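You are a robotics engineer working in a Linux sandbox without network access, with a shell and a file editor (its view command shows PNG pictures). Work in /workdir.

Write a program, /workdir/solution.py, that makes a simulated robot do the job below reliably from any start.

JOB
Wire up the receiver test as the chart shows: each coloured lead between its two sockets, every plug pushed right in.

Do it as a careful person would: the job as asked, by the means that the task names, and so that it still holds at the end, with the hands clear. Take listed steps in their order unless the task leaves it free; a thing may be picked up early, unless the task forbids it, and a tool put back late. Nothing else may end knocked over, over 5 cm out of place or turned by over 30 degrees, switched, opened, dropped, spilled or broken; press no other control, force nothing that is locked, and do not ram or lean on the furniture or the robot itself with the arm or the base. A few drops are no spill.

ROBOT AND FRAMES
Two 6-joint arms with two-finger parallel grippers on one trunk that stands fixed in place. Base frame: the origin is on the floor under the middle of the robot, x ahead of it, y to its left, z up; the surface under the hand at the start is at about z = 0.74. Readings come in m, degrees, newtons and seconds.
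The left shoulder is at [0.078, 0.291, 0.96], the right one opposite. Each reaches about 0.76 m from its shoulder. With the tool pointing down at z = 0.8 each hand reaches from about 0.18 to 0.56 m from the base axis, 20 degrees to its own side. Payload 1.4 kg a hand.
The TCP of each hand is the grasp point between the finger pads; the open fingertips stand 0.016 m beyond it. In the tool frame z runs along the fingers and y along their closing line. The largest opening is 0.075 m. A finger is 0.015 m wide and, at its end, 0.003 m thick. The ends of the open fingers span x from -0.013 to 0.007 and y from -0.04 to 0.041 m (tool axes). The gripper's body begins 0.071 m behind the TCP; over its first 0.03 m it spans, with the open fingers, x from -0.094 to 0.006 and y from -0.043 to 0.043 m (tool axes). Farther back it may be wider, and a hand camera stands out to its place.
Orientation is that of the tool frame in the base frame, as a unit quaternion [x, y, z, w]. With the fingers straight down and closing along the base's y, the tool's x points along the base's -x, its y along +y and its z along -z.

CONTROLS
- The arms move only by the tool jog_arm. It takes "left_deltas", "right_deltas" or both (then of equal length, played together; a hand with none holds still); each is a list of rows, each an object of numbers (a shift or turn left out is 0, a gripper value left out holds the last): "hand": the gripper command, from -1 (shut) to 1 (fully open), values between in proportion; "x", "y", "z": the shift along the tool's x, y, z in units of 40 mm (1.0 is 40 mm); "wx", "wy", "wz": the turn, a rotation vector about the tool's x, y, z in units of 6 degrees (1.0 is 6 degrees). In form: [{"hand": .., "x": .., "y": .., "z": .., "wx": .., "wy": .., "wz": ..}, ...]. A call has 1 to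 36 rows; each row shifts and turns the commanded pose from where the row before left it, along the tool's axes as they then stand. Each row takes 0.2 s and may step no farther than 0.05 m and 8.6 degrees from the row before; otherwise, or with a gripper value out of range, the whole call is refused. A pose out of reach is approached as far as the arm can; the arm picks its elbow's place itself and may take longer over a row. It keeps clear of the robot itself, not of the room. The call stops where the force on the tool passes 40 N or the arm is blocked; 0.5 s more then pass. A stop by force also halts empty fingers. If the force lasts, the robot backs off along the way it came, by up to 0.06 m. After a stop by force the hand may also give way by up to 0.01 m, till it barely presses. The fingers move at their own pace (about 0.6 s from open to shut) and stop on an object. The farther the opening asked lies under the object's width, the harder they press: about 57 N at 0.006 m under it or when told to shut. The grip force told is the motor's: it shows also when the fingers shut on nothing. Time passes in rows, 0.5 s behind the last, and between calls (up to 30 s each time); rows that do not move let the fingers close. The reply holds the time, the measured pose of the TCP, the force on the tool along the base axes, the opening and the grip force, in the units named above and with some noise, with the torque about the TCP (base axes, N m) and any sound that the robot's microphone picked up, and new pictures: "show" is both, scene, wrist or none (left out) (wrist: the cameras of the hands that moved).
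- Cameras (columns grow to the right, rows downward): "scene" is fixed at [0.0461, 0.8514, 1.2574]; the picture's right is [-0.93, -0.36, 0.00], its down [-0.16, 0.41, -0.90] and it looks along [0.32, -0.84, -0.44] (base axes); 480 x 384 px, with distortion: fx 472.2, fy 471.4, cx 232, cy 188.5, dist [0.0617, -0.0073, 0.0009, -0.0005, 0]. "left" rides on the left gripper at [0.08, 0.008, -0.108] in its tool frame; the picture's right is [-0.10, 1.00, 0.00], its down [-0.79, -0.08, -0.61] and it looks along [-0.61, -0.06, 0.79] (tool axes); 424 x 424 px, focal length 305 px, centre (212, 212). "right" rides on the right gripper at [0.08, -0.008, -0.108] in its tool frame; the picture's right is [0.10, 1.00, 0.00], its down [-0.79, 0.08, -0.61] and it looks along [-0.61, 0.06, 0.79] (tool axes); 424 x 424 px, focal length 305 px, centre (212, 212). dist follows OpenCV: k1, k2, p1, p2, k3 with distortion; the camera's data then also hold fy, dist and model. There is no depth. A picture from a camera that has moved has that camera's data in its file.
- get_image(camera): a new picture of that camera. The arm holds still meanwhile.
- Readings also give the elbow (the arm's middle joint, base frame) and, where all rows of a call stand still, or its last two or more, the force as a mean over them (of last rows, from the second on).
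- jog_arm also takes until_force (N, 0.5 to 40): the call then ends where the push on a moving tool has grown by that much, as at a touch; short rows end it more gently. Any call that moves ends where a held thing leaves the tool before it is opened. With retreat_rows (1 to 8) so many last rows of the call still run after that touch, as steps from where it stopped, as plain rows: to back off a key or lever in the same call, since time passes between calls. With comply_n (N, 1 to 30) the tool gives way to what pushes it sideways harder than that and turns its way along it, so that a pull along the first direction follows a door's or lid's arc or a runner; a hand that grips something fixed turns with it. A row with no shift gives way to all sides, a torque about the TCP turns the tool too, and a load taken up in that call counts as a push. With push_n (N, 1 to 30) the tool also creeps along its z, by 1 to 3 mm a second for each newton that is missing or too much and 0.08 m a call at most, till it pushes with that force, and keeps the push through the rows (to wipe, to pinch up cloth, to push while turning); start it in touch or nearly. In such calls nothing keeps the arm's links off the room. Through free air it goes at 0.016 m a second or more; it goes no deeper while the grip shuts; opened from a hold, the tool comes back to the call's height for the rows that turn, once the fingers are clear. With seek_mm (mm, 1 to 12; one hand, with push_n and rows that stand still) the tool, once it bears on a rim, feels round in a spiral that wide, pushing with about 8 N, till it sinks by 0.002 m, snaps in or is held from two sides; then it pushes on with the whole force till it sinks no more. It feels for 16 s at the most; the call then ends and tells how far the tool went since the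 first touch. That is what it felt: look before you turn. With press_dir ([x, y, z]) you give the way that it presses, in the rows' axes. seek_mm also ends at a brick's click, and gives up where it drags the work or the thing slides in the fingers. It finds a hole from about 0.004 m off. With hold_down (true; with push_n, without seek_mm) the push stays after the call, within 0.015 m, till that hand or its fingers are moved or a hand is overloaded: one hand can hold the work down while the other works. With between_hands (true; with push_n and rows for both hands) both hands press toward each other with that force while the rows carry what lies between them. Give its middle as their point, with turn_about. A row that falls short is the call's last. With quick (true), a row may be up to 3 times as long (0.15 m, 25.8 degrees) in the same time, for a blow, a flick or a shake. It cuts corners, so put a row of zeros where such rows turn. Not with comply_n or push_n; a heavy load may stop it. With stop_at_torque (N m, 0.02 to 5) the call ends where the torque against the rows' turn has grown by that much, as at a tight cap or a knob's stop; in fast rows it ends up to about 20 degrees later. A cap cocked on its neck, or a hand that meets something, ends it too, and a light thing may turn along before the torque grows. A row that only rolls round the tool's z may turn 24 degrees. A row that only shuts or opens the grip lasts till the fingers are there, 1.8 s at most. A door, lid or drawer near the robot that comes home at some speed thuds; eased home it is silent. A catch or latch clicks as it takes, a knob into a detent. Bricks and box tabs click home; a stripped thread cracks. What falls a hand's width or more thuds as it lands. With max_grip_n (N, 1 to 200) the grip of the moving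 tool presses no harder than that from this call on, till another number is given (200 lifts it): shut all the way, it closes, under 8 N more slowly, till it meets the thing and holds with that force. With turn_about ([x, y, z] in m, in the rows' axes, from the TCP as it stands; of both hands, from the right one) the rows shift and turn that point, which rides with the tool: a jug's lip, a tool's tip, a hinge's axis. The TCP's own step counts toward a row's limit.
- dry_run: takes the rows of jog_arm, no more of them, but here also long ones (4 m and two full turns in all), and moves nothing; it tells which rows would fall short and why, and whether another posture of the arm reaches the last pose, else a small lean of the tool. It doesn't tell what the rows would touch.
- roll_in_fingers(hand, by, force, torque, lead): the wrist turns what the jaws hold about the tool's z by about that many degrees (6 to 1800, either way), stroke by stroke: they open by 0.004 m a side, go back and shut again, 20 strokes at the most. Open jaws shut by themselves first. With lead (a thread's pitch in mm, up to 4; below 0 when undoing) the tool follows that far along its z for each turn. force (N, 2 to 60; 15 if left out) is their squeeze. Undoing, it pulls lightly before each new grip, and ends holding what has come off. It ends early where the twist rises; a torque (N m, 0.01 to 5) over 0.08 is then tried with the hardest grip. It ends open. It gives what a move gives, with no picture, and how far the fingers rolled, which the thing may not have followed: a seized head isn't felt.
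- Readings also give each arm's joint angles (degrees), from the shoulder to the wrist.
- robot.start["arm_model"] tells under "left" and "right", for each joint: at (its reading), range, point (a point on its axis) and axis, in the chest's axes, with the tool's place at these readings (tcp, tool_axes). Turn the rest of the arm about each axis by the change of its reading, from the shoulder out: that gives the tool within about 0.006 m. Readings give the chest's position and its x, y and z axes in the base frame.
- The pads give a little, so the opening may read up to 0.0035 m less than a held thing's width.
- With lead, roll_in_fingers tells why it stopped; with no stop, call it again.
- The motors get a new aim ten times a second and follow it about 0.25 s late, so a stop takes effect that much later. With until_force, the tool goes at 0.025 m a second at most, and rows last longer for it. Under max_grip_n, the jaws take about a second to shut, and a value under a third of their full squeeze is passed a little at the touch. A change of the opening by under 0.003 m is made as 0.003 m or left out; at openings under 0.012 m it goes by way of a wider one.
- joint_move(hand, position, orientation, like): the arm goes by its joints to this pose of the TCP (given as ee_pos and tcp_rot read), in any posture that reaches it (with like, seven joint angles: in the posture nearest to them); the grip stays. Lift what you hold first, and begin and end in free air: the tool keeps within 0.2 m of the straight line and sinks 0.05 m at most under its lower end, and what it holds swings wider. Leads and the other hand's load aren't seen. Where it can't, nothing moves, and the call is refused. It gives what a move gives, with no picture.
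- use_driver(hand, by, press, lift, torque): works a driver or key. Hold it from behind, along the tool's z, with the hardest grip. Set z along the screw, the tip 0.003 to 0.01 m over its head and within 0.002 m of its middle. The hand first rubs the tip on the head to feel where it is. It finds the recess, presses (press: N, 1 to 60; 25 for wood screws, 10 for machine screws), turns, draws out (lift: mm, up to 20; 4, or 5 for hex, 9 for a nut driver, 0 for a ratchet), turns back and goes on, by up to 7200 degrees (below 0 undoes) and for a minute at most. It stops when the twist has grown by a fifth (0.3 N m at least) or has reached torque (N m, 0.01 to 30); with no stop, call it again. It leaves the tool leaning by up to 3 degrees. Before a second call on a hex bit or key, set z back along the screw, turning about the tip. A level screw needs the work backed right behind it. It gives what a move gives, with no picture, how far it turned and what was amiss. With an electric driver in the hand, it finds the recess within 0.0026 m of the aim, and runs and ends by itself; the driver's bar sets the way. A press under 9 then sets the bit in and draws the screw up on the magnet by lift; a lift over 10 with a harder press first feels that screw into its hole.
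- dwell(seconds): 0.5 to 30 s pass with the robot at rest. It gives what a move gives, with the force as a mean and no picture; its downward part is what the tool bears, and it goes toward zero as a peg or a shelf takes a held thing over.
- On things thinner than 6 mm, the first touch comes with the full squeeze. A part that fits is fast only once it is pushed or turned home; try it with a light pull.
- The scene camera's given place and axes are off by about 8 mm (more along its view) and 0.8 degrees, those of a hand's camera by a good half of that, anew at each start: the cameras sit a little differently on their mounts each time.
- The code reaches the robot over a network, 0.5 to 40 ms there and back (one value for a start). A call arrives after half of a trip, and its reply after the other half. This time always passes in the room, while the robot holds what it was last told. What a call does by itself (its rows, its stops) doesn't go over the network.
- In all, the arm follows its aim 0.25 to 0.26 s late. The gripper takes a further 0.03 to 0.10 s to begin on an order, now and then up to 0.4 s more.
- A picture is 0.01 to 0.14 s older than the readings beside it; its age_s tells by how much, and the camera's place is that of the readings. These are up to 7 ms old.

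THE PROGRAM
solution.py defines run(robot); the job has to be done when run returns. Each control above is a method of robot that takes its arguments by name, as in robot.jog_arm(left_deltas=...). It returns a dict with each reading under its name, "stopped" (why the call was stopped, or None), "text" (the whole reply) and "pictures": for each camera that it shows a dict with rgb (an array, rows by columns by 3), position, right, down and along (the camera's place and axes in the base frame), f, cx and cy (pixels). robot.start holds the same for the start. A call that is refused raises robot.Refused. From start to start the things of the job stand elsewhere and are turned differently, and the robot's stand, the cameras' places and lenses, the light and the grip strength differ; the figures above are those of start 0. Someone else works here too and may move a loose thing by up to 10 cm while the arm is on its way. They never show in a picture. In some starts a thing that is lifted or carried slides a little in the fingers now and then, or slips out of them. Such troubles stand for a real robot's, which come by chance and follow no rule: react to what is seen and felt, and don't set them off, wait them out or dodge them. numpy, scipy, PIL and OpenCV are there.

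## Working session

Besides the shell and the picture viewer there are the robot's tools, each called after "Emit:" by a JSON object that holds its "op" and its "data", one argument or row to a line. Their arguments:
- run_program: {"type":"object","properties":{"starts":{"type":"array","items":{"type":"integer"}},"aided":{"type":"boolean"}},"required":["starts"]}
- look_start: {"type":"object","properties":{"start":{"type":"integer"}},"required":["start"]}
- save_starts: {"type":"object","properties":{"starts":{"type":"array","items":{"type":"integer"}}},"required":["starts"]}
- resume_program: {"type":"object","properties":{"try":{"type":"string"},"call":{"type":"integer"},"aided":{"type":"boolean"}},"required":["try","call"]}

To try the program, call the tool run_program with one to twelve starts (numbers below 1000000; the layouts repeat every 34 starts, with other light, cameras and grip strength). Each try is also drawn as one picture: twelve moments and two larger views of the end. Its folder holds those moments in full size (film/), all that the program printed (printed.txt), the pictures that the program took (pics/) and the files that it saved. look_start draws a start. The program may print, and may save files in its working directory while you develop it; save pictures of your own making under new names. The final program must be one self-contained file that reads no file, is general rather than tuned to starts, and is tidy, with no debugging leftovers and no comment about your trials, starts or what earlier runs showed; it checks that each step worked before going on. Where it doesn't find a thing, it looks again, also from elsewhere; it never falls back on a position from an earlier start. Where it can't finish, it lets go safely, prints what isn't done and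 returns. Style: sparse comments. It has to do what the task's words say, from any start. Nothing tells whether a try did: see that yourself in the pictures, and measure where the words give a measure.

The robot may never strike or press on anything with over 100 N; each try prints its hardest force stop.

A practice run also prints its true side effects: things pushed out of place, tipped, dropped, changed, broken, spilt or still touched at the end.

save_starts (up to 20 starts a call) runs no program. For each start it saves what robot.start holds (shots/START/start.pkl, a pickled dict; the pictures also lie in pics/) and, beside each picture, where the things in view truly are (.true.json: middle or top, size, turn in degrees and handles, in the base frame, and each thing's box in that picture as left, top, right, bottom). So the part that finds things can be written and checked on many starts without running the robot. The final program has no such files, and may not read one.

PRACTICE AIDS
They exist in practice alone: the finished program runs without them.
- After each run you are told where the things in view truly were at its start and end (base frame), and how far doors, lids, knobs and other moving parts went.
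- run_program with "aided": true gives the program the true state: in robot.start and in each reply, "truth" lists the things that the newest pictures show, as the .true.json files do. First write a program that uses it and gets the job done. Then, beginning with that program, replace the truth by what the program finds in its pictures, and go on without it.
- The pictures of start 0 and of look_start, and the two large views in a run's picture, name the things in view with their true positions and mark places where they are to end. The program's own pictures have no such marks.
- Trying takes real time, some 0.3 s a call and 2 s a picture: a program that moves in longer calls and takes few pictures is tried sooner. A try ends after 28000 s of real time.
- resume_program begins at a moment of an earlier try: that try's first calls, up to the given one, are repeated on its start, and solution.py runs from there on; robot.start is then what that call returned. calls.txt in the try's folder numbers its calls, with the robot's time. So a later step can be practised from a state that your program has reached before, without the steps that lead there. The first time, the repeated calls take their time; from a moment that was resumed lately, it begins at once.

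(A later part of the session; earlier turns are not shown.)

```bash
cd /workdir; cat src/a_geo.py src/b_view.py src/c_panel.py
```

```text
"""Wires up the receiver test.

Board frame: origin on the mat under the middle of the socket row, x into the panels, y to the left, z up.
Plug frame: origin in the middle of the plug, x towards the pin.
"""
import copy
import itertools
from collections import namedtuple

import cv2
import numpy as np
from scipy.ndimage import map_coordinates
from scipy.spatial.transform import Rotation

MAT_HEIGHT = 0.75
SOCKET_Z, SOCKET_RADIUS = 0.052, 0.007
SOCKET_Y = np.array([0.232, 0.192, 0.144, 0.104, 0.064, 0.024, -0.024, -0.064, -0.104, -0.144, -0.192, -0.232])
BOX_Y, BOX_TOP = (0.252, 0.084, -0.084, -0.252), 0.088
BOX_TINTS = np.array([[-0.28, 0.36], [-0.04, 0.08], [-0.15, -0.15], [0.24, -0.12]])
FINGER = np.array([[-46, 2.2, -30], [-16.5, 0, 1.8], [-4.3, 0, 15.3], [6.7, 0, 16], [6.7, 2.6, 16], [6.5, 7.6, -10.6],
                   [6.7, 19.6, -40]]) / 1000
PLUG_HALF, PLUG_REAR, PLUG_FRONT, PIN_TIP = 0.006, -0.017, 0.013, 0.029
REST_Z = 0.007
LEAD_TINTS = {'red': (1.04, -0.1), 'yellow': (0.2, -1.12), 'green': (-0.69, -0.5), 'blue': (-0.41, 0.54)}
LYING = (0.003, 0.003, 1e-5, 1e-4, 1e-4, 0.15)
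STIFFNESS = np.array([80, 80, 80, 10, 10, 10])
SLACK = np.radians([0.2, 0.45, 0.4, 0.4, 0.38, 0.27])
WIDEST, STRADDLE = 0.075, 0.021
TRAVEL_Z, CARRY_Z = 0.105, 0.09
STANDOFF, TOUCHING, HOME = -0.046, -0.029, -0.013


def turn(axis, degrees):
    return Rotation.from_euler(axis, degrees, degrees=True).as_matrix()


def rotvec(R):
    return Rotation.from_matrix(R).as_rotvec()


def pose(p, R=np.eye(3)):
    T = np.eye(4)
    T[:3, :3], T[:3, 3] = R, p
    return T


def place(T, X):
    return np.asarray(X) @ T[:3, :3].T + T[:3, 3]


def shifted(T, d):
    return pose(d) @ T


def about(pivot, step):
    """The motion that turns by step[3:] about the pivot and shifts by step[:3]."""
    R = Rotation.from_rotvec(step[3:]).as_matrix()
    return pose(pivot - R @ pivot + step[:3], R)


def unit(v):
    return v / np.linalg.norm(v, axis=-1, keepdims=True)


def upright(M):
    u, _, vt = np.linalg.svd(M)
    return u @ vt


def heading(T):
    return np.degrees(np.arctan2(T[1, 0], T[0, 0]))


def wrap(degrees):
    return (degrees + 180) % 360 - 180


def hand_pose(p, pitch, yaw=0.0):
    """Fingers down, leaning forward by pitch."""
    return pose(p, turn('z', yaw) @ turn('y', 180 - pitch))


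inv = np.linalg.inv


class View:
    """A wrist picture; T is the camera's pose, in the base frame until it is fixed on the board."""

    def __init__(self, picture):
        self.rgb = np.asarray(picture['rgb'])[..., :3]
        self.smooth = cv2.GaussianBlur(self.rgb.astype(np.float32), (0, 0), 0.7) + 10
        self.log = np.log(self.smooth)
        self.f, self.centre = picture['f'], np.array([picture['cx'], picture['cy']]) - 0.5
        self.size = np.array(self.rgb.shape[1::-1])
        self.T = pose(picture['position'], upright(np.array([picture[k] for k in ('right', 'down', 'along')]).T))
        self.hidden = np.zeros(self.rgb.shape[:2], np.uint8)

    def seen_from(self, frame):
        other = copy.copy(self)
        other.T = inv(frame) @ self.T
        return other

    def project(self, X):
        c = (np.asarray(X) - self.T[:3, 3]) @ self.T[:3, :3]
        return c[..., :2] / np.maximum(c[..., 2:], 1e-3) * self.f + self.centre

    def on_plane(self, uv, axis, level):
        uv = np.asarray(uv, float)
        rays = np.concatenate([(uv - self.centre) / self.f, np.ones_like(uv[..., :1])], -1) @ self.T[:3, :3].T
        reach = (level - self.T[axis, 3]) / (rays[..., axis:axis + 1] + 1e-12)
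        return self.T[:3, 3] + rays * np.where(reach > 0, reach, 100)

    def lookup(self, image, uv):
        u, v = np.moveaxis(np.clip(np.round(uv), 0, self.size - 1).astype(int), -1, 0)
        return image[v, u]

    def sees(self, uv, margin=2):
        return ((uv >= margin) & (uv <= self.size - 1 - margin)).all(-1) & (self.lookup(self.hidden, uv) == 0)

    def edges(self, X, outward):
        """Picture points and normals of outline points; outward holds each one's tangent and outer side."""
        uv = self.project(X)
        t, o = (self.project(X + 1e-4 * outward[:, k]) - uv for k in (0, 1))
        n = unit(t[:, ::-1] * [1, -1] + 1e-12)
        return uv, n * np.sign((n * o).sum(1))[:, None]


def best_shift(view, image, uv, n, reach, cap=0.1):
    """The shift in pixels that lays an outline on the picture's edges."""
    gy, gx = np.gradient(np.log(cv2.GaussianBlur(image, (0, 0), 1.0)))
    steps = np.arange(-reach, reach + 1, 2)
    shifts = np.stack(np.meshgrid(steps, steps), -1).reshape(-1, 2)
    at = uv + shifts[:, None]
    rise = view.lookup(gx, at) * n[:, 0] + view.lookup(gy, at) * n[:, 1]
    score = (np.clip(rise, -cap / 2, cap) * view.sees(at)).sum(1)
    return shifts[np.argmax(score * (1 - 0.15 * (shifts ** 2).sum(1) / reach ** 2))]


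def align(layers, outline, T, pivot, sigma, reaches, start=(0,) * 6, floor=0.03):
    """Fits an object's pose T so that its outline lies where each (view, image) layer rises outward.

    Returns the pose and, for the last view, the outline points that found their edge, and how many were in sight.
    """
    step, firmness = np.r_[start, 0.0], 1 / np.square(np.r_[sigma, 0.1])
    for reach in reaches:
        found = []
        offsets = np.arange(-reach - 0.5, reach + 0.51, 0.25)
        moved = about(pivot, step[:6]) @ T
        for view, image in layers:
            X, outward = outline(view, moved)
            uv, n = view.edges(X, outward)
            seen = view.sees(uv, reach + 1)
            X, uv, n = X[seen], uv[seen], n[seen]
            at = uv[:, None] + n[:, None] * offsets[:, None]
            profile = map_coordinates(image, [at[..., 1], at[..., 0]], order=3, mode='nearest', prefilter=False)
            rise = 4 * np.gradient(profile, axis=1) / profile.mean(1, keepdims=True)
            peak = (rise * (1 - 0.3 * (reach > 2) * (offsets / reach) ** 2)).argmax(1)
            good = (peak > 0) & (peak < len(offsets) - 1) & (rise.max(1) > floor)
            found.append((view, place(inv(moved), X[good]), (uv + n * offsets[peak][:, None])[good], n[good]))
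        for _ in range(3):
            H, b = np.diag(firmness), -step * firmness
            for view, local, target, n in found:
                X = place(about(pivot, step[:6]) @ T, local)
                c = (X - view.T[:3, 3]) @ view.T[:3, :3]
                g = np.c_[n, -(n * c[:, :2]).sum(1) / c[:, 2]] * (view.f / c[:, 2:]) @ view.T[:3, :3].T
                J = np.c_[g, np.cross(X - pivot - step[:3], g), np.ones(len(X))]
                miss = ((target - view.project(X)) * n).sum(1) - step[6]
                weight = 1 / (1 + (3.5 * miss / reach) ** 2) ** 2
                H, b = H + J.T @ (J * weight[:, None]), b + J.T @ (weight * miss)
            step = step + np.linalg.solve(H, b)
    return about(pivot, step[:6]) @ T, local[np.abs(miss) < 0.7], int(seen.sum())


def rigid(X, outward):
    return lambda view, T: (place(T, X), outward @ T[:3, :3].T)


def panel_edges():
    X, normals = [], []
    for y, a in itertools.product(SOCKET_Y, np.arange(16) * np.pi / 8):
        n = np.array([0, np.cos(a), np.sin(a)])
        X.append([0, y, SOCKET_Z] + SOCKET_RADIUS * n)
        normals.append(n)
    for y, side in itertools.product(BOX_Y, (-1, 1)):
        X += [[0, y + t, 0.0445 + side * 0.0387] for t in np.linspace(-0.07, 0.07, 24)]
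        X += [[0, y + side * 0.075, z] for z in np.linspace(0.012, 0.078, 12)]
        normals += [[0, 0, -side]] * 24 + [[0, -side, 0]] * 12
    normals = np.array(normals, float)
    return np.array(X, float), np.stack([np.cross(normals, [1, 0, 0]), normals], 1)


PANEL = panel_edges()
SOCKETS = np.c_[np.zeros(12), SOCKET_Y, np.full(12, SOCKET_Z)]


def round_spots(view, smallest, largest):
    """Middles of the dark round spots in a picture."""
    grey = view.log.mean(-1)
    dark = (grey < cv2.morphologyEx(grey, cv2.MORPH_CLOSE, np.ones((largest, largest))) - 0.35).astype(np.uint8)
    spots = []
    for contour in cv2.findContours(dark, cv2.RETR_LIST, cv2.CHAIN_APPROX_NONE)[0]:
        if len(contour) >= 2 * smallest and cv2.contourArea(contour, True) < 0:
            middle, (a, b), _ = cv2.fitEllipse(contour)
            if smallest < a and b < min(largest, 2 * a) and abs(cv2.contourArea(contour) / (np.pi * a * b / 4) - 1) < 0.06:
                spots.append(middle)
    return np.array(spots).reshape(-1, 2)


def boxes_in_order(view, board):
    for k, y in enumerate(BOX_Y):
        top, face = (view.project(place(board, [[x, y + t, z] for t in np.linspace(-0.06, 0.06, 13)]))
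                     for x, z in ((0.004, BOX_TOP), (0, 0.036)))
        seen = view.sees(top) & view.sees(face)
        if seen.sum() > 4:
            r, g, b = np.median(view.lookup(view.log, top[seen]) - view.lookup(view.log, face[seen]), 0)
            if np.linalg.norm(BOX_TINTS - [r - g, b - g], axis=1).argmin() != k:
                return False
    return True


def search_board(view):
    """The board's pose from a picture alone, or None."""
    spots = round_spots(view, 6, 27)
    guesses = []
    for (a, b), yaw in itertools.product(itertools.permutations(spots, 2), (-9, -3, 3, 9)):
        R = turn('z', yaw)
        rays = np.c_[(np.array([a, b]) - view.centre) / view.f, [1, 1]] @ view.T[:3, :3].T @ R
        rays /= rays[:, :1]
        span = rays[0] - rays[1]
        if span[1] < 4 * abs(span[2]):
            continue
        lean = R @ turn('x', np.degrees(np.arctan2(span[2], span[1])))
        for i, j in itertools.combinations(range(12), 2):
            p = view.T[:3, 3] + R @ rays[0] * (SOCKET_Y[i] - SOCKET_Y[j]) / np.linalg.norm(span) - lean @ SOCKETS[i]
            if abs(p[2] - MAT_HEIGHT) < 0.06:
                uv = view.project(place(pose(p, lean), SOCKETS))
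                miss = np.linalg.norm(uv[view.sees(uv, 8), None] - spots, axis=2).min(1)
                guesses.append(((1.5 * np.exp(-(miss / 4) ** 2) - 0.5).sum(), pose(p, lean)))
    for _, T in sorted(guesses, key=lambda g: -g[0])[:30]:
        T, found, seen = align([(view, view.smooth.min(-1))], rigid(*PANEL), T, T[:3, 3], [0.02] * 3 + [0.08] * 3,
                               (5, 4, 3, 2, 1.5))
        if len(found) > max(100, 0.75 * seen) and boxes_in_order(view, T):
            return T
    return None


def track_board(view, guess):
    """The board's pose near a guess, or None."""
    image, fits = view.smooth.min(-1), []
    X, outward = rigid(*PANEL)(view, guess)
    near = view.sees(view.project(X), -10)
    if near.sum() < 40:
        return None
    pivot = X[near].mean(0)
    scale = (pivot - view.T[:3, 3]) @ view.T[:3, 2] / view.f
    for depth, roll in itertools.product((0, -0.008, 0.008), (0, -0.03, 0.03)):
        start = np.r_[depth * view.T[:3, 2], roll * view.T[:3, 2]]
        shift = best_shift(view, image, *view.edges(place(about(pivot, start), X[near]), outward[near]), 24)
        start[:3] += view.T[:3, :2] @ shift * scale
        T, found, seen = align([(view, image)], rigid(*PANEL), guess, pivot, [0.008] * 3 + [0.03] * 3,
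                               (6, 4, 3, 2, 1.5), start)
        fits.append((len(found), seen, T))
        if len(found) > 0.7 * seen:
            break
    count, seen, T = max(fits, key=lambda f: f[0])
    return T if count > max(40, 0.4 * seen) else None


def finger_edges(gap):
    X, outward = [], []
    for side in (-1, 1):
        corners = (FINGER + [0, gap / 2, 0]) * [1, side, 1]
        for a, b, n in zip(corners, corners[1:], (9, 8, 3, 2, 12, 12)):
            X += [a + (b - a) * t for t in (np.arange(n) + 0.7) / (n + 0.4)]
            outward += [[unit(b - a), side * np.cross(unit(b - a), [-0.5, 0, 0.86])]] * n
    return np.array(X), np.array(outward)


def find_mount(views, given):
    """The camera's true pose on the tool, from the outlines of the fingers; or None."""
    layers = [(view, view.smooth.mean(-1)) for view in views]
    for view in views:
        view.T = given
    fits = []
    for depth in np.arange(-0.016, 0.017, 0.004):
        X, outward = finger_edges(views[0].gap)
        shift = best_shift(*layers[0], *views[0].edges(X + depth * given[:3, 2], outward), 44)
        start = np.r_[given[:3, :3] @ np.r_[shift / views[0].f * 0.13, depth], 0, 0, 0]
        fits.append(align(layers, lambda view, T: rigid(*finger_edges(view.gap))(view, T), np.eye(4), given[:3, 3],
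                          [0.01] * 3 + [0.008] * 3, (6, 4, 3, 2, 1.5), start, floor=0.1))
    T, found, seen = max(fits, key=lambda f: len(f[1]))
    return inv(T) @ given if len(found) > 0.7 * seen else None


def finger_mask(view, tool, gap):
    mask = np.zeros_like(view.hidden)
    outline = np.r_[FINGER, [[0.007, 0.036, -0.06], [-0.046, 0.036, -0.06]]] + [0, gap / 2, 0]
    for side in (-1, 1):
        uv = view.project(place(tool, outline * [1, side, 1]))
        cv2.fillPoly(mask, [np.round(uv).astype(np.int32)], 1)
        mask[int(uv[0, 1]) - 10:] = 1
    return cv2.dilate(mask, np.ones((5, 5)))
```

```bash
cd /workdir; cat src/d_plug.py src/f_kin.py
```

```text
def plug_outline(view, T):
    """The silhouette of a plug's body, a box with rounded edges."""
    rounding, E = 0.0012, np.eye(3)
    half = np.array([(PLUG_FRONT - PLUG_REAR) / 2, PLUG_HALF, PLUG_HALF]) - rounding
    middle = E[0] * (PLUG_FRONT + PLUG_REAR) / 2
    eye = place(inv(T), view.T[:3, 3])
    X, outward = [], []
    for axis, sa, sb in itertools.product(range(3), (-1, 1), (-1, 1)):
        a, b = sa * E[axis - 1], sb * E[axis - 2]
        corner = middle + half * (a + b)
        ray = eye - corner
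        if (ray @ a > 0) != (ray @ b > 0):
            n = unit(np.cross(E[axis], ray))
            n *= np.sign(n @ (a + b))
            along = np.linspace(-0.9, 0.9, 8 if axis else 14) * half[axis]
            X += [corner + t * E[axis] + rounding * n for t in along]
            outward += [[E[axis], n]] * len(along)
    return place(T, X), np.array(outward) @ T[:3, :3].T


def tint(log):
    return log[..., [0, 2]] - log[..., [1]]


def on_mat(view):
    u, v = np.meshgrid(*map(np.arange, view.size))
    x, y, _ = np.moveaxis(view.on_plane(np.stack([u, v], -1), 2, 0), -1, 0)
    return (x < -0.008) & (x > -0.225) & (np.abs(y) < 0.335) & (view.hidden == 0)


def colour_shares(view):
    """How much each pixel looks like each lead's colour, from 0 to 1, judged against the grey mat."""
    mat = on_mat(view)
    grey = np.median(view.log[mat] if mat.sum() > 2000 else view.log.reshape(-1, 3), 0)
    hue = tint(view.log - grey)
    plain = np.clip(2 - np.linalg.norm(hue, axis=-1) / 0.15, 0, 1)
    light = (view.log - grey).mean(-1)
    ground = cv2.medianBlur(np.clip(128 + 100 * light * mat * plain, 0, 255).astype(np.uint8), 91)
    light = light - (ground - 128.0) / 100
    shares = {'black': plain * np.clip((-light - 0.1) / 0.42, 0, 1), 'white': plain * np.clip(light / 0.45, 0, 1)}
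    for colour, full in LEAD_TINTS.items():
        share = hue @ full / (np.array(full) @ full)
        astray = np.linalg.norm(hue - share[..., None] * full, axis=-1)
        shares[colour] = np.clip(share / 0.8, 0, 1) * np.clip(2 - astray / 0.2, 0, 1)
    return shares


def plug_contrast(view, colour):
    """An image in which a plug of this colour is darker than what is around it."""
    if colour in LEAD_TINTS:
        return np.exp(-tint(view.log) @ unit(np.array(LEAD_TINTS[colour])) * 0.5)
    return view.smooth.max(-1) if colour == 'black' else 400 - view.smooth.min(-1)


def fit_plug(views, colour, T, sigma, reaches=(4, 3, 2, 1.5)):
    """Refines a plug's pose; sigma says how far it may shift and turn, in its own axes."""
    layers = [(view.seen_from(T), plug_contrast(view, colour)) for view in views]
    change, found, seen = align(layers, plug_outline, np.eye(4), np.zeros(3), sigma, reaches, floor=0.015)
    return T @ change, len(found), seen


def draw_plug(image, view, T, origin=0):
    corners = list(itertools.product((PLUG_REAR, PLUG_FRONT), (-0.0055, 0.0055), (-0.0055, 0.0055)))
    uv = np.clip(view.project(place(T, corners)) - origin, -2000, 2000)
    return cv2.fillConvexPoly(image, cv2.convexHull(np.round(uv * 16).astype(np.int32)), 1, shift=4)


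def tail_share(view, share, T):
    uv = view.project(place(T, [[[x, y, 0] for y in np.linspace(-0.004, 0.004, 9)] for x in np.arange(-0.044, -0.023, 0.004)]))
    return (view.lookup(share, uv) * view.sees(uv)).max(1).mean()


def lying_plugs(view, shares, colour):
    """The plugs of a colour that lie on the mat, best first."""
    own = (shares[colour] * (view.hidden == 0)).astype(np.float32)
    other = 0.6 * np.max([share for name, share in shares.items() if name != colour], 0).astype(np.float32)
    spots = np.stack(np.meshgrid(np.arange(-0.3, -0.008, 0.002), np.arange(-0.42, 0.42, 0.002), REST_Z), -1)[:, :, 0]
    uv = view.project(spots)
    count, blobs = cv2.connectedComponents(np.uint8(cv2.blur(view.lookup(own, uv) * view.sees(uv), (5, 5)) > 0.6))
    plugs = []
    for blob in range(1, count):
        if (blobs == blob).sum() > 600:
            continue
        middle = spots[blobs == blob].mean(0)
        scale = view.f / ((middle - view.T[:3, 3]) @ view.T[:3, 2])
        half, reach, rim = int(0.028 * scale), int(0.016 * scale), int(0.003 * scale)
        at = np.round(view.project(middle))
        inner, outer = (cv2.getRectSubPix(np.pad(image, 1), (2 * (half + reach) + 1,) * 2, at + 1)
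                        for image in (np.maximum(own, other), own))
        tries = []
        for yaw in range(-90, 90, 10):
            mask = draw_plug(np.zeros((2 * half + 1,) * 2, np.float32), view, pose(middle, turn('z', yaw)), at - half)
            ring = cv2.dilate(mask, np.ones((2 * rim + 1,) * 2)) - mask
            match = (cv2.matchTemplate(inner, mask / mask.sum(), cv2.TM_CCORR)
                     - cv2.matchTemplate(outer, ring / ring.sum(), cv2.TM_CCORR))
            _, score, _, shift = cv2.minMaxLoc(match)
            tries.append((score, pose(view.on_plane(view.project(middle) + shift - reach, 2, REST_Z), turn('z', yaw))))
        score, T = max(tries, key=lambda t: t[0])
        T = max((T, T @ pose([PLUG_REAR + PLUG_FRONT, 0, 0], turn('z', 180))), key=lambda T: tail_share(view, own, T))
        if score > 0.5:
            T, found, seen = fit_plug([view], colour, T, LYING)
            whole = view.sees(view.project(place(T, [[-0.034, 0, 0], [0.018, 0, 0]]))).all()
            if whole and found > 0.35 * seen > 10 and T[0, 3] < -0.006:
                plugs.append((score + 0.2 * tail_share(view, own, T), T))
    plugs = [T for _, T in sorted(plugs, key=lambda plug: -plug[0])]
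    return [T for k, T in enumerate(plugs) if not any(same_plug(T, better) for better in plugs[:k])]


def same_plug(a, b):
    return (np.abs(place(inv(b), a[:3, 3])[:2]) < [0.03, 0.009]).all()


class Chain:
    """One arm's kinematics."""
    JOINTS = [0, 1, 3, 4, 5, 6]

    def __init__(self, model, chest):
        self.zero = np.radians(model['at'])[self.JOINTS]
        self.points = place(chest, np.array(model['point'])[self.JOINTS])
        self.axes = unit(np.array(model['axis'])[self.JOINTS]) @ chest[:3, :3].T
        self.tool = chest @ pose(model['tcp'], upright(np.array(model['tool_axes']).T))

    def forward(self, q):
        T, axes, points = np.eye(4), [], []
        for axis, point, angle in zip(self.axes, self.points, q - self.zero):
            axes.append(T[:3, :3] @ axis)
            points.append(place(T, point))
            T = T @ about(point, np.r_[0, 0, 0, axis * angle])
        T = T @ self.tool
        return T, np.c_[np.cross(axes, T[:3, 3] - points), axes].T

    def solve(self, goal, q):
        for _ in range(20):
            T, J = self.forward(q)
            miss = np.r_[goal[:3, 3] - T[:3, 3], rotvec(goal[:3, :3] @ T[:3, :3].T)]
            if np.abs(miss).max() < 1e-6:
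                break
            step = np.linalg.solve(J.T @ J + 1e-7 * np.eye(6), J.T @ miss)
            q = q + step * min(1, 0.4 / np.abs(step).max())
        return q
```

```bash
cd /workdir; cat src/g_arm.py src/h_hand.py
```

```text
class Setback(Exception):
    """A step did not work; the hand lets go and the job is planned anew."""


class Arm:
    """Moves one hand in the board frame, correcting its readings by what its camera sees of the panels."""

    def __init__(self, robot, side):
        self.robot, self.side, self.sign = robot, side, 1 if side == 'left' else -1
        chest = pose(robot.start['chest position'], upright(np.array(robot.start['chest axes']).T))
        self.chain = Chain(robot.start['arm_model'][side], chest)
        self.take(robot.start)
        self.aim = self.read
        self.board, self.offsets, self.error, self.mount = np.eye(4), np.zeros(6), np.zeros(6), None
        self.spread = np.diag(np.square([0.03, 0.03, 0.06] + [0.035] * 6))

    def take(self, reply):
        self.reply, self.gap = reply, reply[self.side + '_finger_gap']
        self.read = pose(reply[self.side + '_ee_pos'], Rotation.from_quat(reply[self.side + '_tcp_rot']).as_matrix())
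        self.q = self.chain.solve(self.read, np.radians(reply[self.side + '_joint angles'])[Chain.JOINTS])

    def tool(self):
        T = self.chain.forward(self.q + self.offsets)[0]
        return inv(self.board) @ about(T[:3, 3], self.error) @ T

    def joints(self, tool):
        T = self.board @ tool
        return self.chain.solve(about(T[:3, 3], -self.error) @ T, self.q + self.offsets) - self.offsets

    def learn(self, tool):
        """Updates the board's place and the joints' offsets from the tool's true pose; the rest is kept as a local error."""
        for update in (True, False):
            true, (T, J) = self.board @ tool, self.chain.forward(self.q + self.offsets)
            self.error = np.r_[true[:3, 3] - T[:3, 3], rotvec(true[:3, :3] @ T[:3, :3].T)]
            if update:
                x, y, _ = true[:3, 3] - self.board[:3, 3]
                H = np.c_[[[-1, 0, y], [0, -1, -x], [0, 0, 0], [0, 0, 0], [0, 0, 0], [0, 0, -1]], J]
                gain = self.spread @ H.T @ inv(H @ self.spread @ H.T + np.diag(np.square([0.005] * 3 + [0.02] * 3)))
                step, self.spread = gain @ self.error, self.spread - gain @ H @ self.spread
                self.board = about(self.board[:3, 3], np.r_[step[:2], 0, 0, 0, step[2]]) @ self.board
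                self.offsets = self.offsets + step[3:]

    def rows(self, poses, step=0.04, spin=8.0):
        rows, at = [], self.aim
        for goal in poses:
            shift, twist = goal[:3, 3] - at[:3, 3], rotvec(at[:3, :3].T @ goal[:3, :3])
            n = int(max(np.linalg.norm(shift) / step, np.degrees(np.linalg.norm(twist)) / spin)) + 1
            for k in range(n):
                R = at[:3, :3] @ Rotation.from_rotvec(twist * k / n).as_matrix()
                values = np.r_[shift @ R / 0.04, np.degrees(twist) / 6] / n
                rows.append(dict(zip(('x', 'y', 'z', 'wx', 'wy', 'wz'), values.tolist())))
            at = goal
        return rows

    def command(self, q, push=0.0):
        """The pose to ask for so that the soft joints stand at q while the tool pushes towards the panels."""
        if push:
            q = q + self.chain.forward(q)[1][:3].T @ self.board[:3, 0] * push / STIFFNESS
        return self.chain.forward(q)[0]

    def path(self, goals):
        qs = [self.q] + [self.joints(goal) for goal in goals]
        qs[-1] = qs[-1] + np.clip(qs[-1] - qs[-2], -SLACK, SLACK)
        return [self.command(q) for q in qs[1:]]

    def reaches(self, goals, push=0.0):
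        qs = [self.joints(goal) for goal in goals]
        for q, goal in zip(qs, goals):
            true = self.chain.forward(q + self.offsets)[0][:3, 3] + self.error[:3]
            if np.linalg.norm(true - (self.board @ goal)[:3, 3]) > 0.001:
                return False
        poses = [self.command(q) for q in qs] + [self.command(qs[-1], push)]
        try:
            reply = self.robot.dry_run(**{self.side + '_deltas': self.rows(poses, 1, 170)})
        except self.robot.Refused:
            return False
        trace('dry', self.side, np.round(goals[-1][:3, 3] * 1000), reply['text'].replace('\n', ' ')[:260])
        return 'every row is in reach' in reply['text']

    def drive(self, poses, step=0.04, opening=None, look=False, free=True, still=0):
        """Runs through commanded poses; tells why it ended early, if it did."""
        rows = self.rows(poses, step) + [{} for _ in range(still)]
        if opening is not None:
            rows[0]['hand'] = 2 * opening / WIDEST - 1
        return play({self: (rows, poses[-1] if poses else self.aim)}, look, free)

    def move(self, *goals, **how):
        hitch = self.drive(self.path(goals), **how)
        trace('move', self.side, np.round(goals[-1][:3, 3] * 1000), 'off', np.round((self.tool() - goals[-1])[:3, 3] * 1000, 1), hitch)
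        if hitch:
            raise Setback(hitch)

    def settle(self, goal, allowed):
        """Nudges the joints through their friction until the tool is within the allowed distances of the goal."""
        for _ in range(4):
            tool = self.tool()
            miss = goal[:3, 3] - tool[:3, 3]
            if np.linalg.norm(miss / allowed) < 1 or np.linalg.norm(miss) > 0.008:
                return
            weights = np.r_[np.min(allowed) / np.array(allowed), 0.05, 0.05, 0.05]
            A = self.chain.forward(self.q)[1] * weights[:, None]
            b = np.r_[miss, rotvec(goal[:3, :3] @ tool[:3, :3].T)] * weights
            dq = np.linalg.solve(A.T @ A + 1e-4 * np.eye(6), A.T @ b)
            aim = self.chain.solve(self.aim, self.q)
            lead = np.maximum((aim - self.q) * np.sign(dq), 0.7 * SLACK) * np.sign(dq)
            self.drive([self.command(np.where(np.abs(dq) * np.linalg.norm(A, axis=0) > 0.0002, self.q + dq + lead, aim))])
            trace('  settle', np.round((self.tool() - goal)[:3, 3] * 1000, 1))

    def picture(self):
        pictures = self.reply.get('pictures') or {}
        view = View(pictures.pop(self.side, None) or self.robot.get_image(camera=self.side)['pictures'][self.side])
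        view.gap = self.gap
        return view

    def look(self, learn=True):
        """A picture, placed in the board frame."""
        view, tool = self.picture(), self.tool()
        view.T = tool @ self.mount
        view.hidden = finger_mask(view, tool, self.gap)
        board = track_board(view, np.eye(4))
        view.fixed = board is not None
        if view.fixed:
            view.T = inv(board) @ view.T
        view.tool = view.T @ inv(self.mount)
        trace('look', self.side, view.fixed, np.round((view.tool - tool)[:3, 3] * 1000, 1), np.round(np.degrees(rotvec(view.tool[:3, :3] @ tool[:3, :3].T)), 1), view=view)
        if view.fixed and learn:
            self.learn(view.tool)
        return view


def play(moves, look=False, free=True):
    """Plays rows on one arm or both; moves maps each arm to its rows and the pose at which they end."""
    robot, hitch = next(iter(moves)).robot, None
    count = max(len(rows) for rows, _ in moves.values())
    for first in range(0, count, 36):
        last = min(first + 36, count)
        reply = robot.jog_arm(**{arm.side + '_deltas': (rows + [{}] * count)[first:last] for arm, (rows, _) in moves.items()},
                              show='wrist' if look and last == count else 'none')
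        hitch = reply['stopped'] or ('out of reach' if 'hand out of reach' in reply['text'] else None)
        if hitch:
            break
    for arm, (_, aim) in moves.items():
        arm.take(reply)
        arm.aim = arm.read if hitch else aim
        if free:
            lag = arm.chain.solve(arm.aim, arm.q) - arm.q
            arm.aim = arm.command(arm.q + np.clip(lag, -2.5 * SLACK, 2.5 * SLACK))
    return hitch


def move_both(goals, **how):
    paths = {arm: arm.path(poses) for arm, poses in goals.items()}
    hitch = play({arm: (arm.rows(path), path[-1]) for arm, path in paths.items()}, **how)
    trace('both', hitch)
    return hitch


def grip(pitch, tip):
    """The tool's pose on a lying plug, with the fingertips at tip along it and just clear of the mat."""
    s, c = np.sin(np.radians(pitch)), np.cos(np.radians(pitch))
    return hand_pose([tip - 0.016 * s + 0.0014 * c, 0, 0.016 * c + 0.0067 * s - 0.005], pitch)


def raised(T, height):
    return shifted(T, [0, 0, max(0, height - T[2, 3])])


def clears_boxes(tool):
    corners = np.array([[-0.004, 0.014, 0.016], [-0.094, 0.043, -0.071], [-0.094, 0.055, -0.11], [0.007, 0.055, -0.07],
                        [0.1, 0.03, -0.09], [0.007, 0.014, 0.016]])
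    hull = np.linspace(corners, np.roll(corners, 1, 0), 30).reshape(-1, 3)
    x, _, z = place(tool, np.r_[hull, hull * [1, -1, 1]]).T
    return not ((x > -0.003) & (z < BOX_TOP + 0.003) | (x > 0.01) & (z < BOX_TOP + 0.018)).any()


def unrolled(T):
    return pose(T[:3, 3], turn('z', heading(T)) @ turn('y', -np.degrees(np.arcsin(T[2, 0]))))


def between_fingers(T):
    """A plug's pose in the tool frame, squared up as the fingers will have it."""
    return pose(T[:3, 3] * [1, 0, 1], turn('y', np.degrees(np.arctan2(-T[2, 0], T[0, 0]))))


def holding(arm):
    return 0.008 < arm.gap < 0.0135


def pick(arm, plug, hold):
    """Grips a plug; returns its pose in the tool frame."""
    T, views = plug.T, [plug.view]
    for height in (0.05, 0.018):
        goal = shifted(T @ hold, [0, 0, height])
        if len(views) == 1:
            arm.move(raised(goal, TRAVEL_Z), goal, opening=STRADDLE, look=True)
        else:
            arm.move(goal, step=0.02, look=True)
        views.append(arm.look())
        T, found, seen = fit_plug(views, plug.colour, T, (0.003, 0.003, 0.001, 0.01, 0.02, 0.1), (6, 4, 3, 2, 1.5))
        trace('plug', np.round(T[:3, 3] * 1000, 1), np.round(np.degrees(rotvec(T[:3, :3])), 1), found, seen, truth=(arm, plug.colour, T), draw=(views[-1], T))
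        if found < 0.25 * seen or not seen:
            raise Setback('the %s plug is not where it was' % plug.colour)
        T = unrolled(T)
    goal = T @ hold
    arm.move(goal, step=0.01)
    arm.settle(goal, [0.0015, 0.0025, 0.001])
    arm.drive([], opening=0, still=1, look=True, free=False)
    view = arm.look()
    held = between_fingers(inv(view.tool) @ T)
    trace('gripped', arm.gap, np.round((inv(T) @ view.tool - hold)[:3, 3] * 1000, 1), truth=(arm, plug.colour, view.tool @ held), draw=(view, view.tool @ held))
    if not holding(arm):
        raise Setback('the fingers did not close on the %s plug' % plug.colour)
    return held


def carry(arm, goal):
    arm.move(raised(arm.tool(), CARRY_Z), raised(goal, CARRY_Z), goal, step=0.025, look=True)
    if not holding(arm):
        raise Setback('the plug slipped out')
    return arm.look()


def refit_held(view, colour, held):
    """Where the plug sits in the fingers now."""
    fits = []
    for x, pitch in itertools.product((0, -0.005, 0.005), (0, -8, 8)):
        guess = view.tool @ held @ pose([x - 0.01, 0, 0], turn('y', pitch)) @ pose([0.01, 0, 0])
        T, found, seen = fit_plug([view], colour, guess, (0.002, 0.0002, 0.0007, 0.003, 0.05, 0.003), (3, 2, 1.5))
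        fits.append((found - 3 * bool(x or pitch), T))
    return between_fingers(inv(view.tool) @ max(fits, key=lambda f: f[0])[1])


def let_go(arm):
    arm.drive([], opening=STRADDLE, still=1, free=False)
    tool = arm.tool()
    arm.move(shifted(tool, [0, 0, 0.02]), raised(tool, TRAVEL_Z), step=0.02)


def lay(arm, colour, held, spot):
    goal = spot @ inv(held)
    view = carry(arm, shifted(goal, [0, 0, 0.02]))
    trace('lay', truth=(arm, colour, view.tool @ held), draw=(view, view.tool @ held))
    arm.move(goal, step=0.01)
    arm.settle(goal, [0.002, 0.002, 0.0015])
    let_go(arm)


def socket_pose(view, socket):
    """The boxes stand loose, so each is fitted by itself."""
    mine = np.abs(PANEL[0][:, 1] - BOX_Y[(socket + 2) // 4]) < 0.08
    T, found, _ = align([(view, view.smooth.min(-1))], rigid(PANEL[0][mine], PANEL[1][mine]), np.eye(4), SOCKETS[socket],
                        [0.001, 0.002, 1e-5, 1e-5, 1e-5, 0.01], (3, 2, 1.5))
    return (T if len(found) > 25 else np.eye(4)) @ pose(SOCKETS[socket])


def peck(arm, tool_at):
    """Draws back, brings the pin to the panel with every joint turning one way, and presses lightly."""
    touch = arm.joints(tool_at(TOUCHING + 0.002))
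    way = (touch - arm.joints(tool_at(TOUCHING - 0.008))) / 0.01
    lead = SLACK * np.sign(way)
    back = arm.command(touch - np.sign(way) * np.maximum(0.01 * np.abs(way), 0.014) - lead)
    near, there = (arm.command(touch + d * way + lead) for d in (-0.005, 0))
    poses = [back, back, near, near, there, there, arm.command(touch + lead, 3), arm.command(touch + 0.003 * way + lead, 7)]
    return arm.drive(poses, look=True, free=False, still=1)


def push(arm, tool_at, force):
    """Pushes and eases off again within one call; tells whether the plug was heard to snap in."""
    up = [*np.arange(10, force, 4), force, force, force]
    poses = [arm.command(arm.joints(tool_at(min(HOME, TOUCHING + f / 750))), f) for f in up]
    poses += [arm.command(arm.joints(tool_at(HOME)), f) for f in np.linspace(force - 4, 1, 4)]
    hitch = arm.drive(poses, look=True, free=False)
    trace('push', force, hitch, 'snap' in arm.reply['text'], arm.gap)
    return 'snap' in arm.reply['text']


def find_hole(arm, colour, held, socket, view):
    """Pecks until the pin is in and pushes it home; after each miss the picture and the places tried guide the next."""
    steps = np.arange(-24, 25) * 0.00025
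    grid = np.stack(np.meshgrid(steps, steps), -1)
    belief = (1 + ((grid / [0.001, 0.0016]) ** 2).sum(-1)) ** -2.5
    hole, drift, target = socket_pose(view, socket), np.zeros(2), np.zeros(2)

    def tool_at(x):
        return hole @ pose([x, *(target - drift)]) @ inv(held)

    def observe():
        if not holding(arm):
            raise Setback('the plug slipped out')
        view = arm.look(learn=False)
        plug = inv(socket_pose(view, socket)) @ view.tool @ held
        trace('tip', np.round(place(plug, [PIN_TIP, 0, 0]) * 1000, 1), 'aim', np.round((target - drift) * 1000, 1), 'target', target * 1000, truth=(arm, colour, view.tool @ held), draw=(view, view.tool @ held))
        return view, place(plug, [PIN_TIP, 0, 0])

    for attempt in range(16):
        peck(arm, tool_at)
        view, tip = observe()
        if tip[0] > 0.003:
            first = tip[0]
            for force in (21, 26, 31):
                snapped = push(arm, tool_at, force)
                view, tip = observe()
                if snapped:
                    return True
                if tip[0] < first + 0.003 and tip[0] < 0.009:
                    break
            else:
                return False
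        sight = unit(place(view.tool @ held, [PIN_TIP, 0, 0]) - view.T[:3, 3])
        slide = -0.7 * tip[0] * sight / sight[0]
        held = shifted(held, slide @ view.tool[:3, :3] * [1, 0, 1])
        drift = drift + max(1 / (attempt + 1.2), 0.5) * (tip[1:] - target)
        belief = belief * (1 - 0.9 * np.exp(-(np.linalg.norm(grid - tip[1:] - [0, slide[2]], axis=-1) / 0.0013) ** 4))
        target = grid.reshape(-1, 2)[cv2.GaussianBlur(belief, (0, 0), 3).argmax()]
    arm.move(tool_at(STANDOFF))
    raise Setback('the %s plug found no hole' % colour)


def seat(arm, colour, held, socket):
    """Carries the held plug to its socket and pushes it in; tells whether it snapped home."""
    view = carry(arm, pose(SOCKETS[socket] + [STANDOFF, 0, 0]) @ inv(held))
    before, held = held, refit_held(view, colour, held)
    trace('held', np.round((inv(before) @ held)[:3, 3] * 1000, 1), np.round(np.degrees(rotvec((inv(before) @ held)[:3, :3])), 1), truth=(arm, colour, view.tool @ held), draw=(view, view.tool @ held))
    snapped = find_hole(arm, colour, held, socket, view)
    let_go(arm)
    return snapped
```

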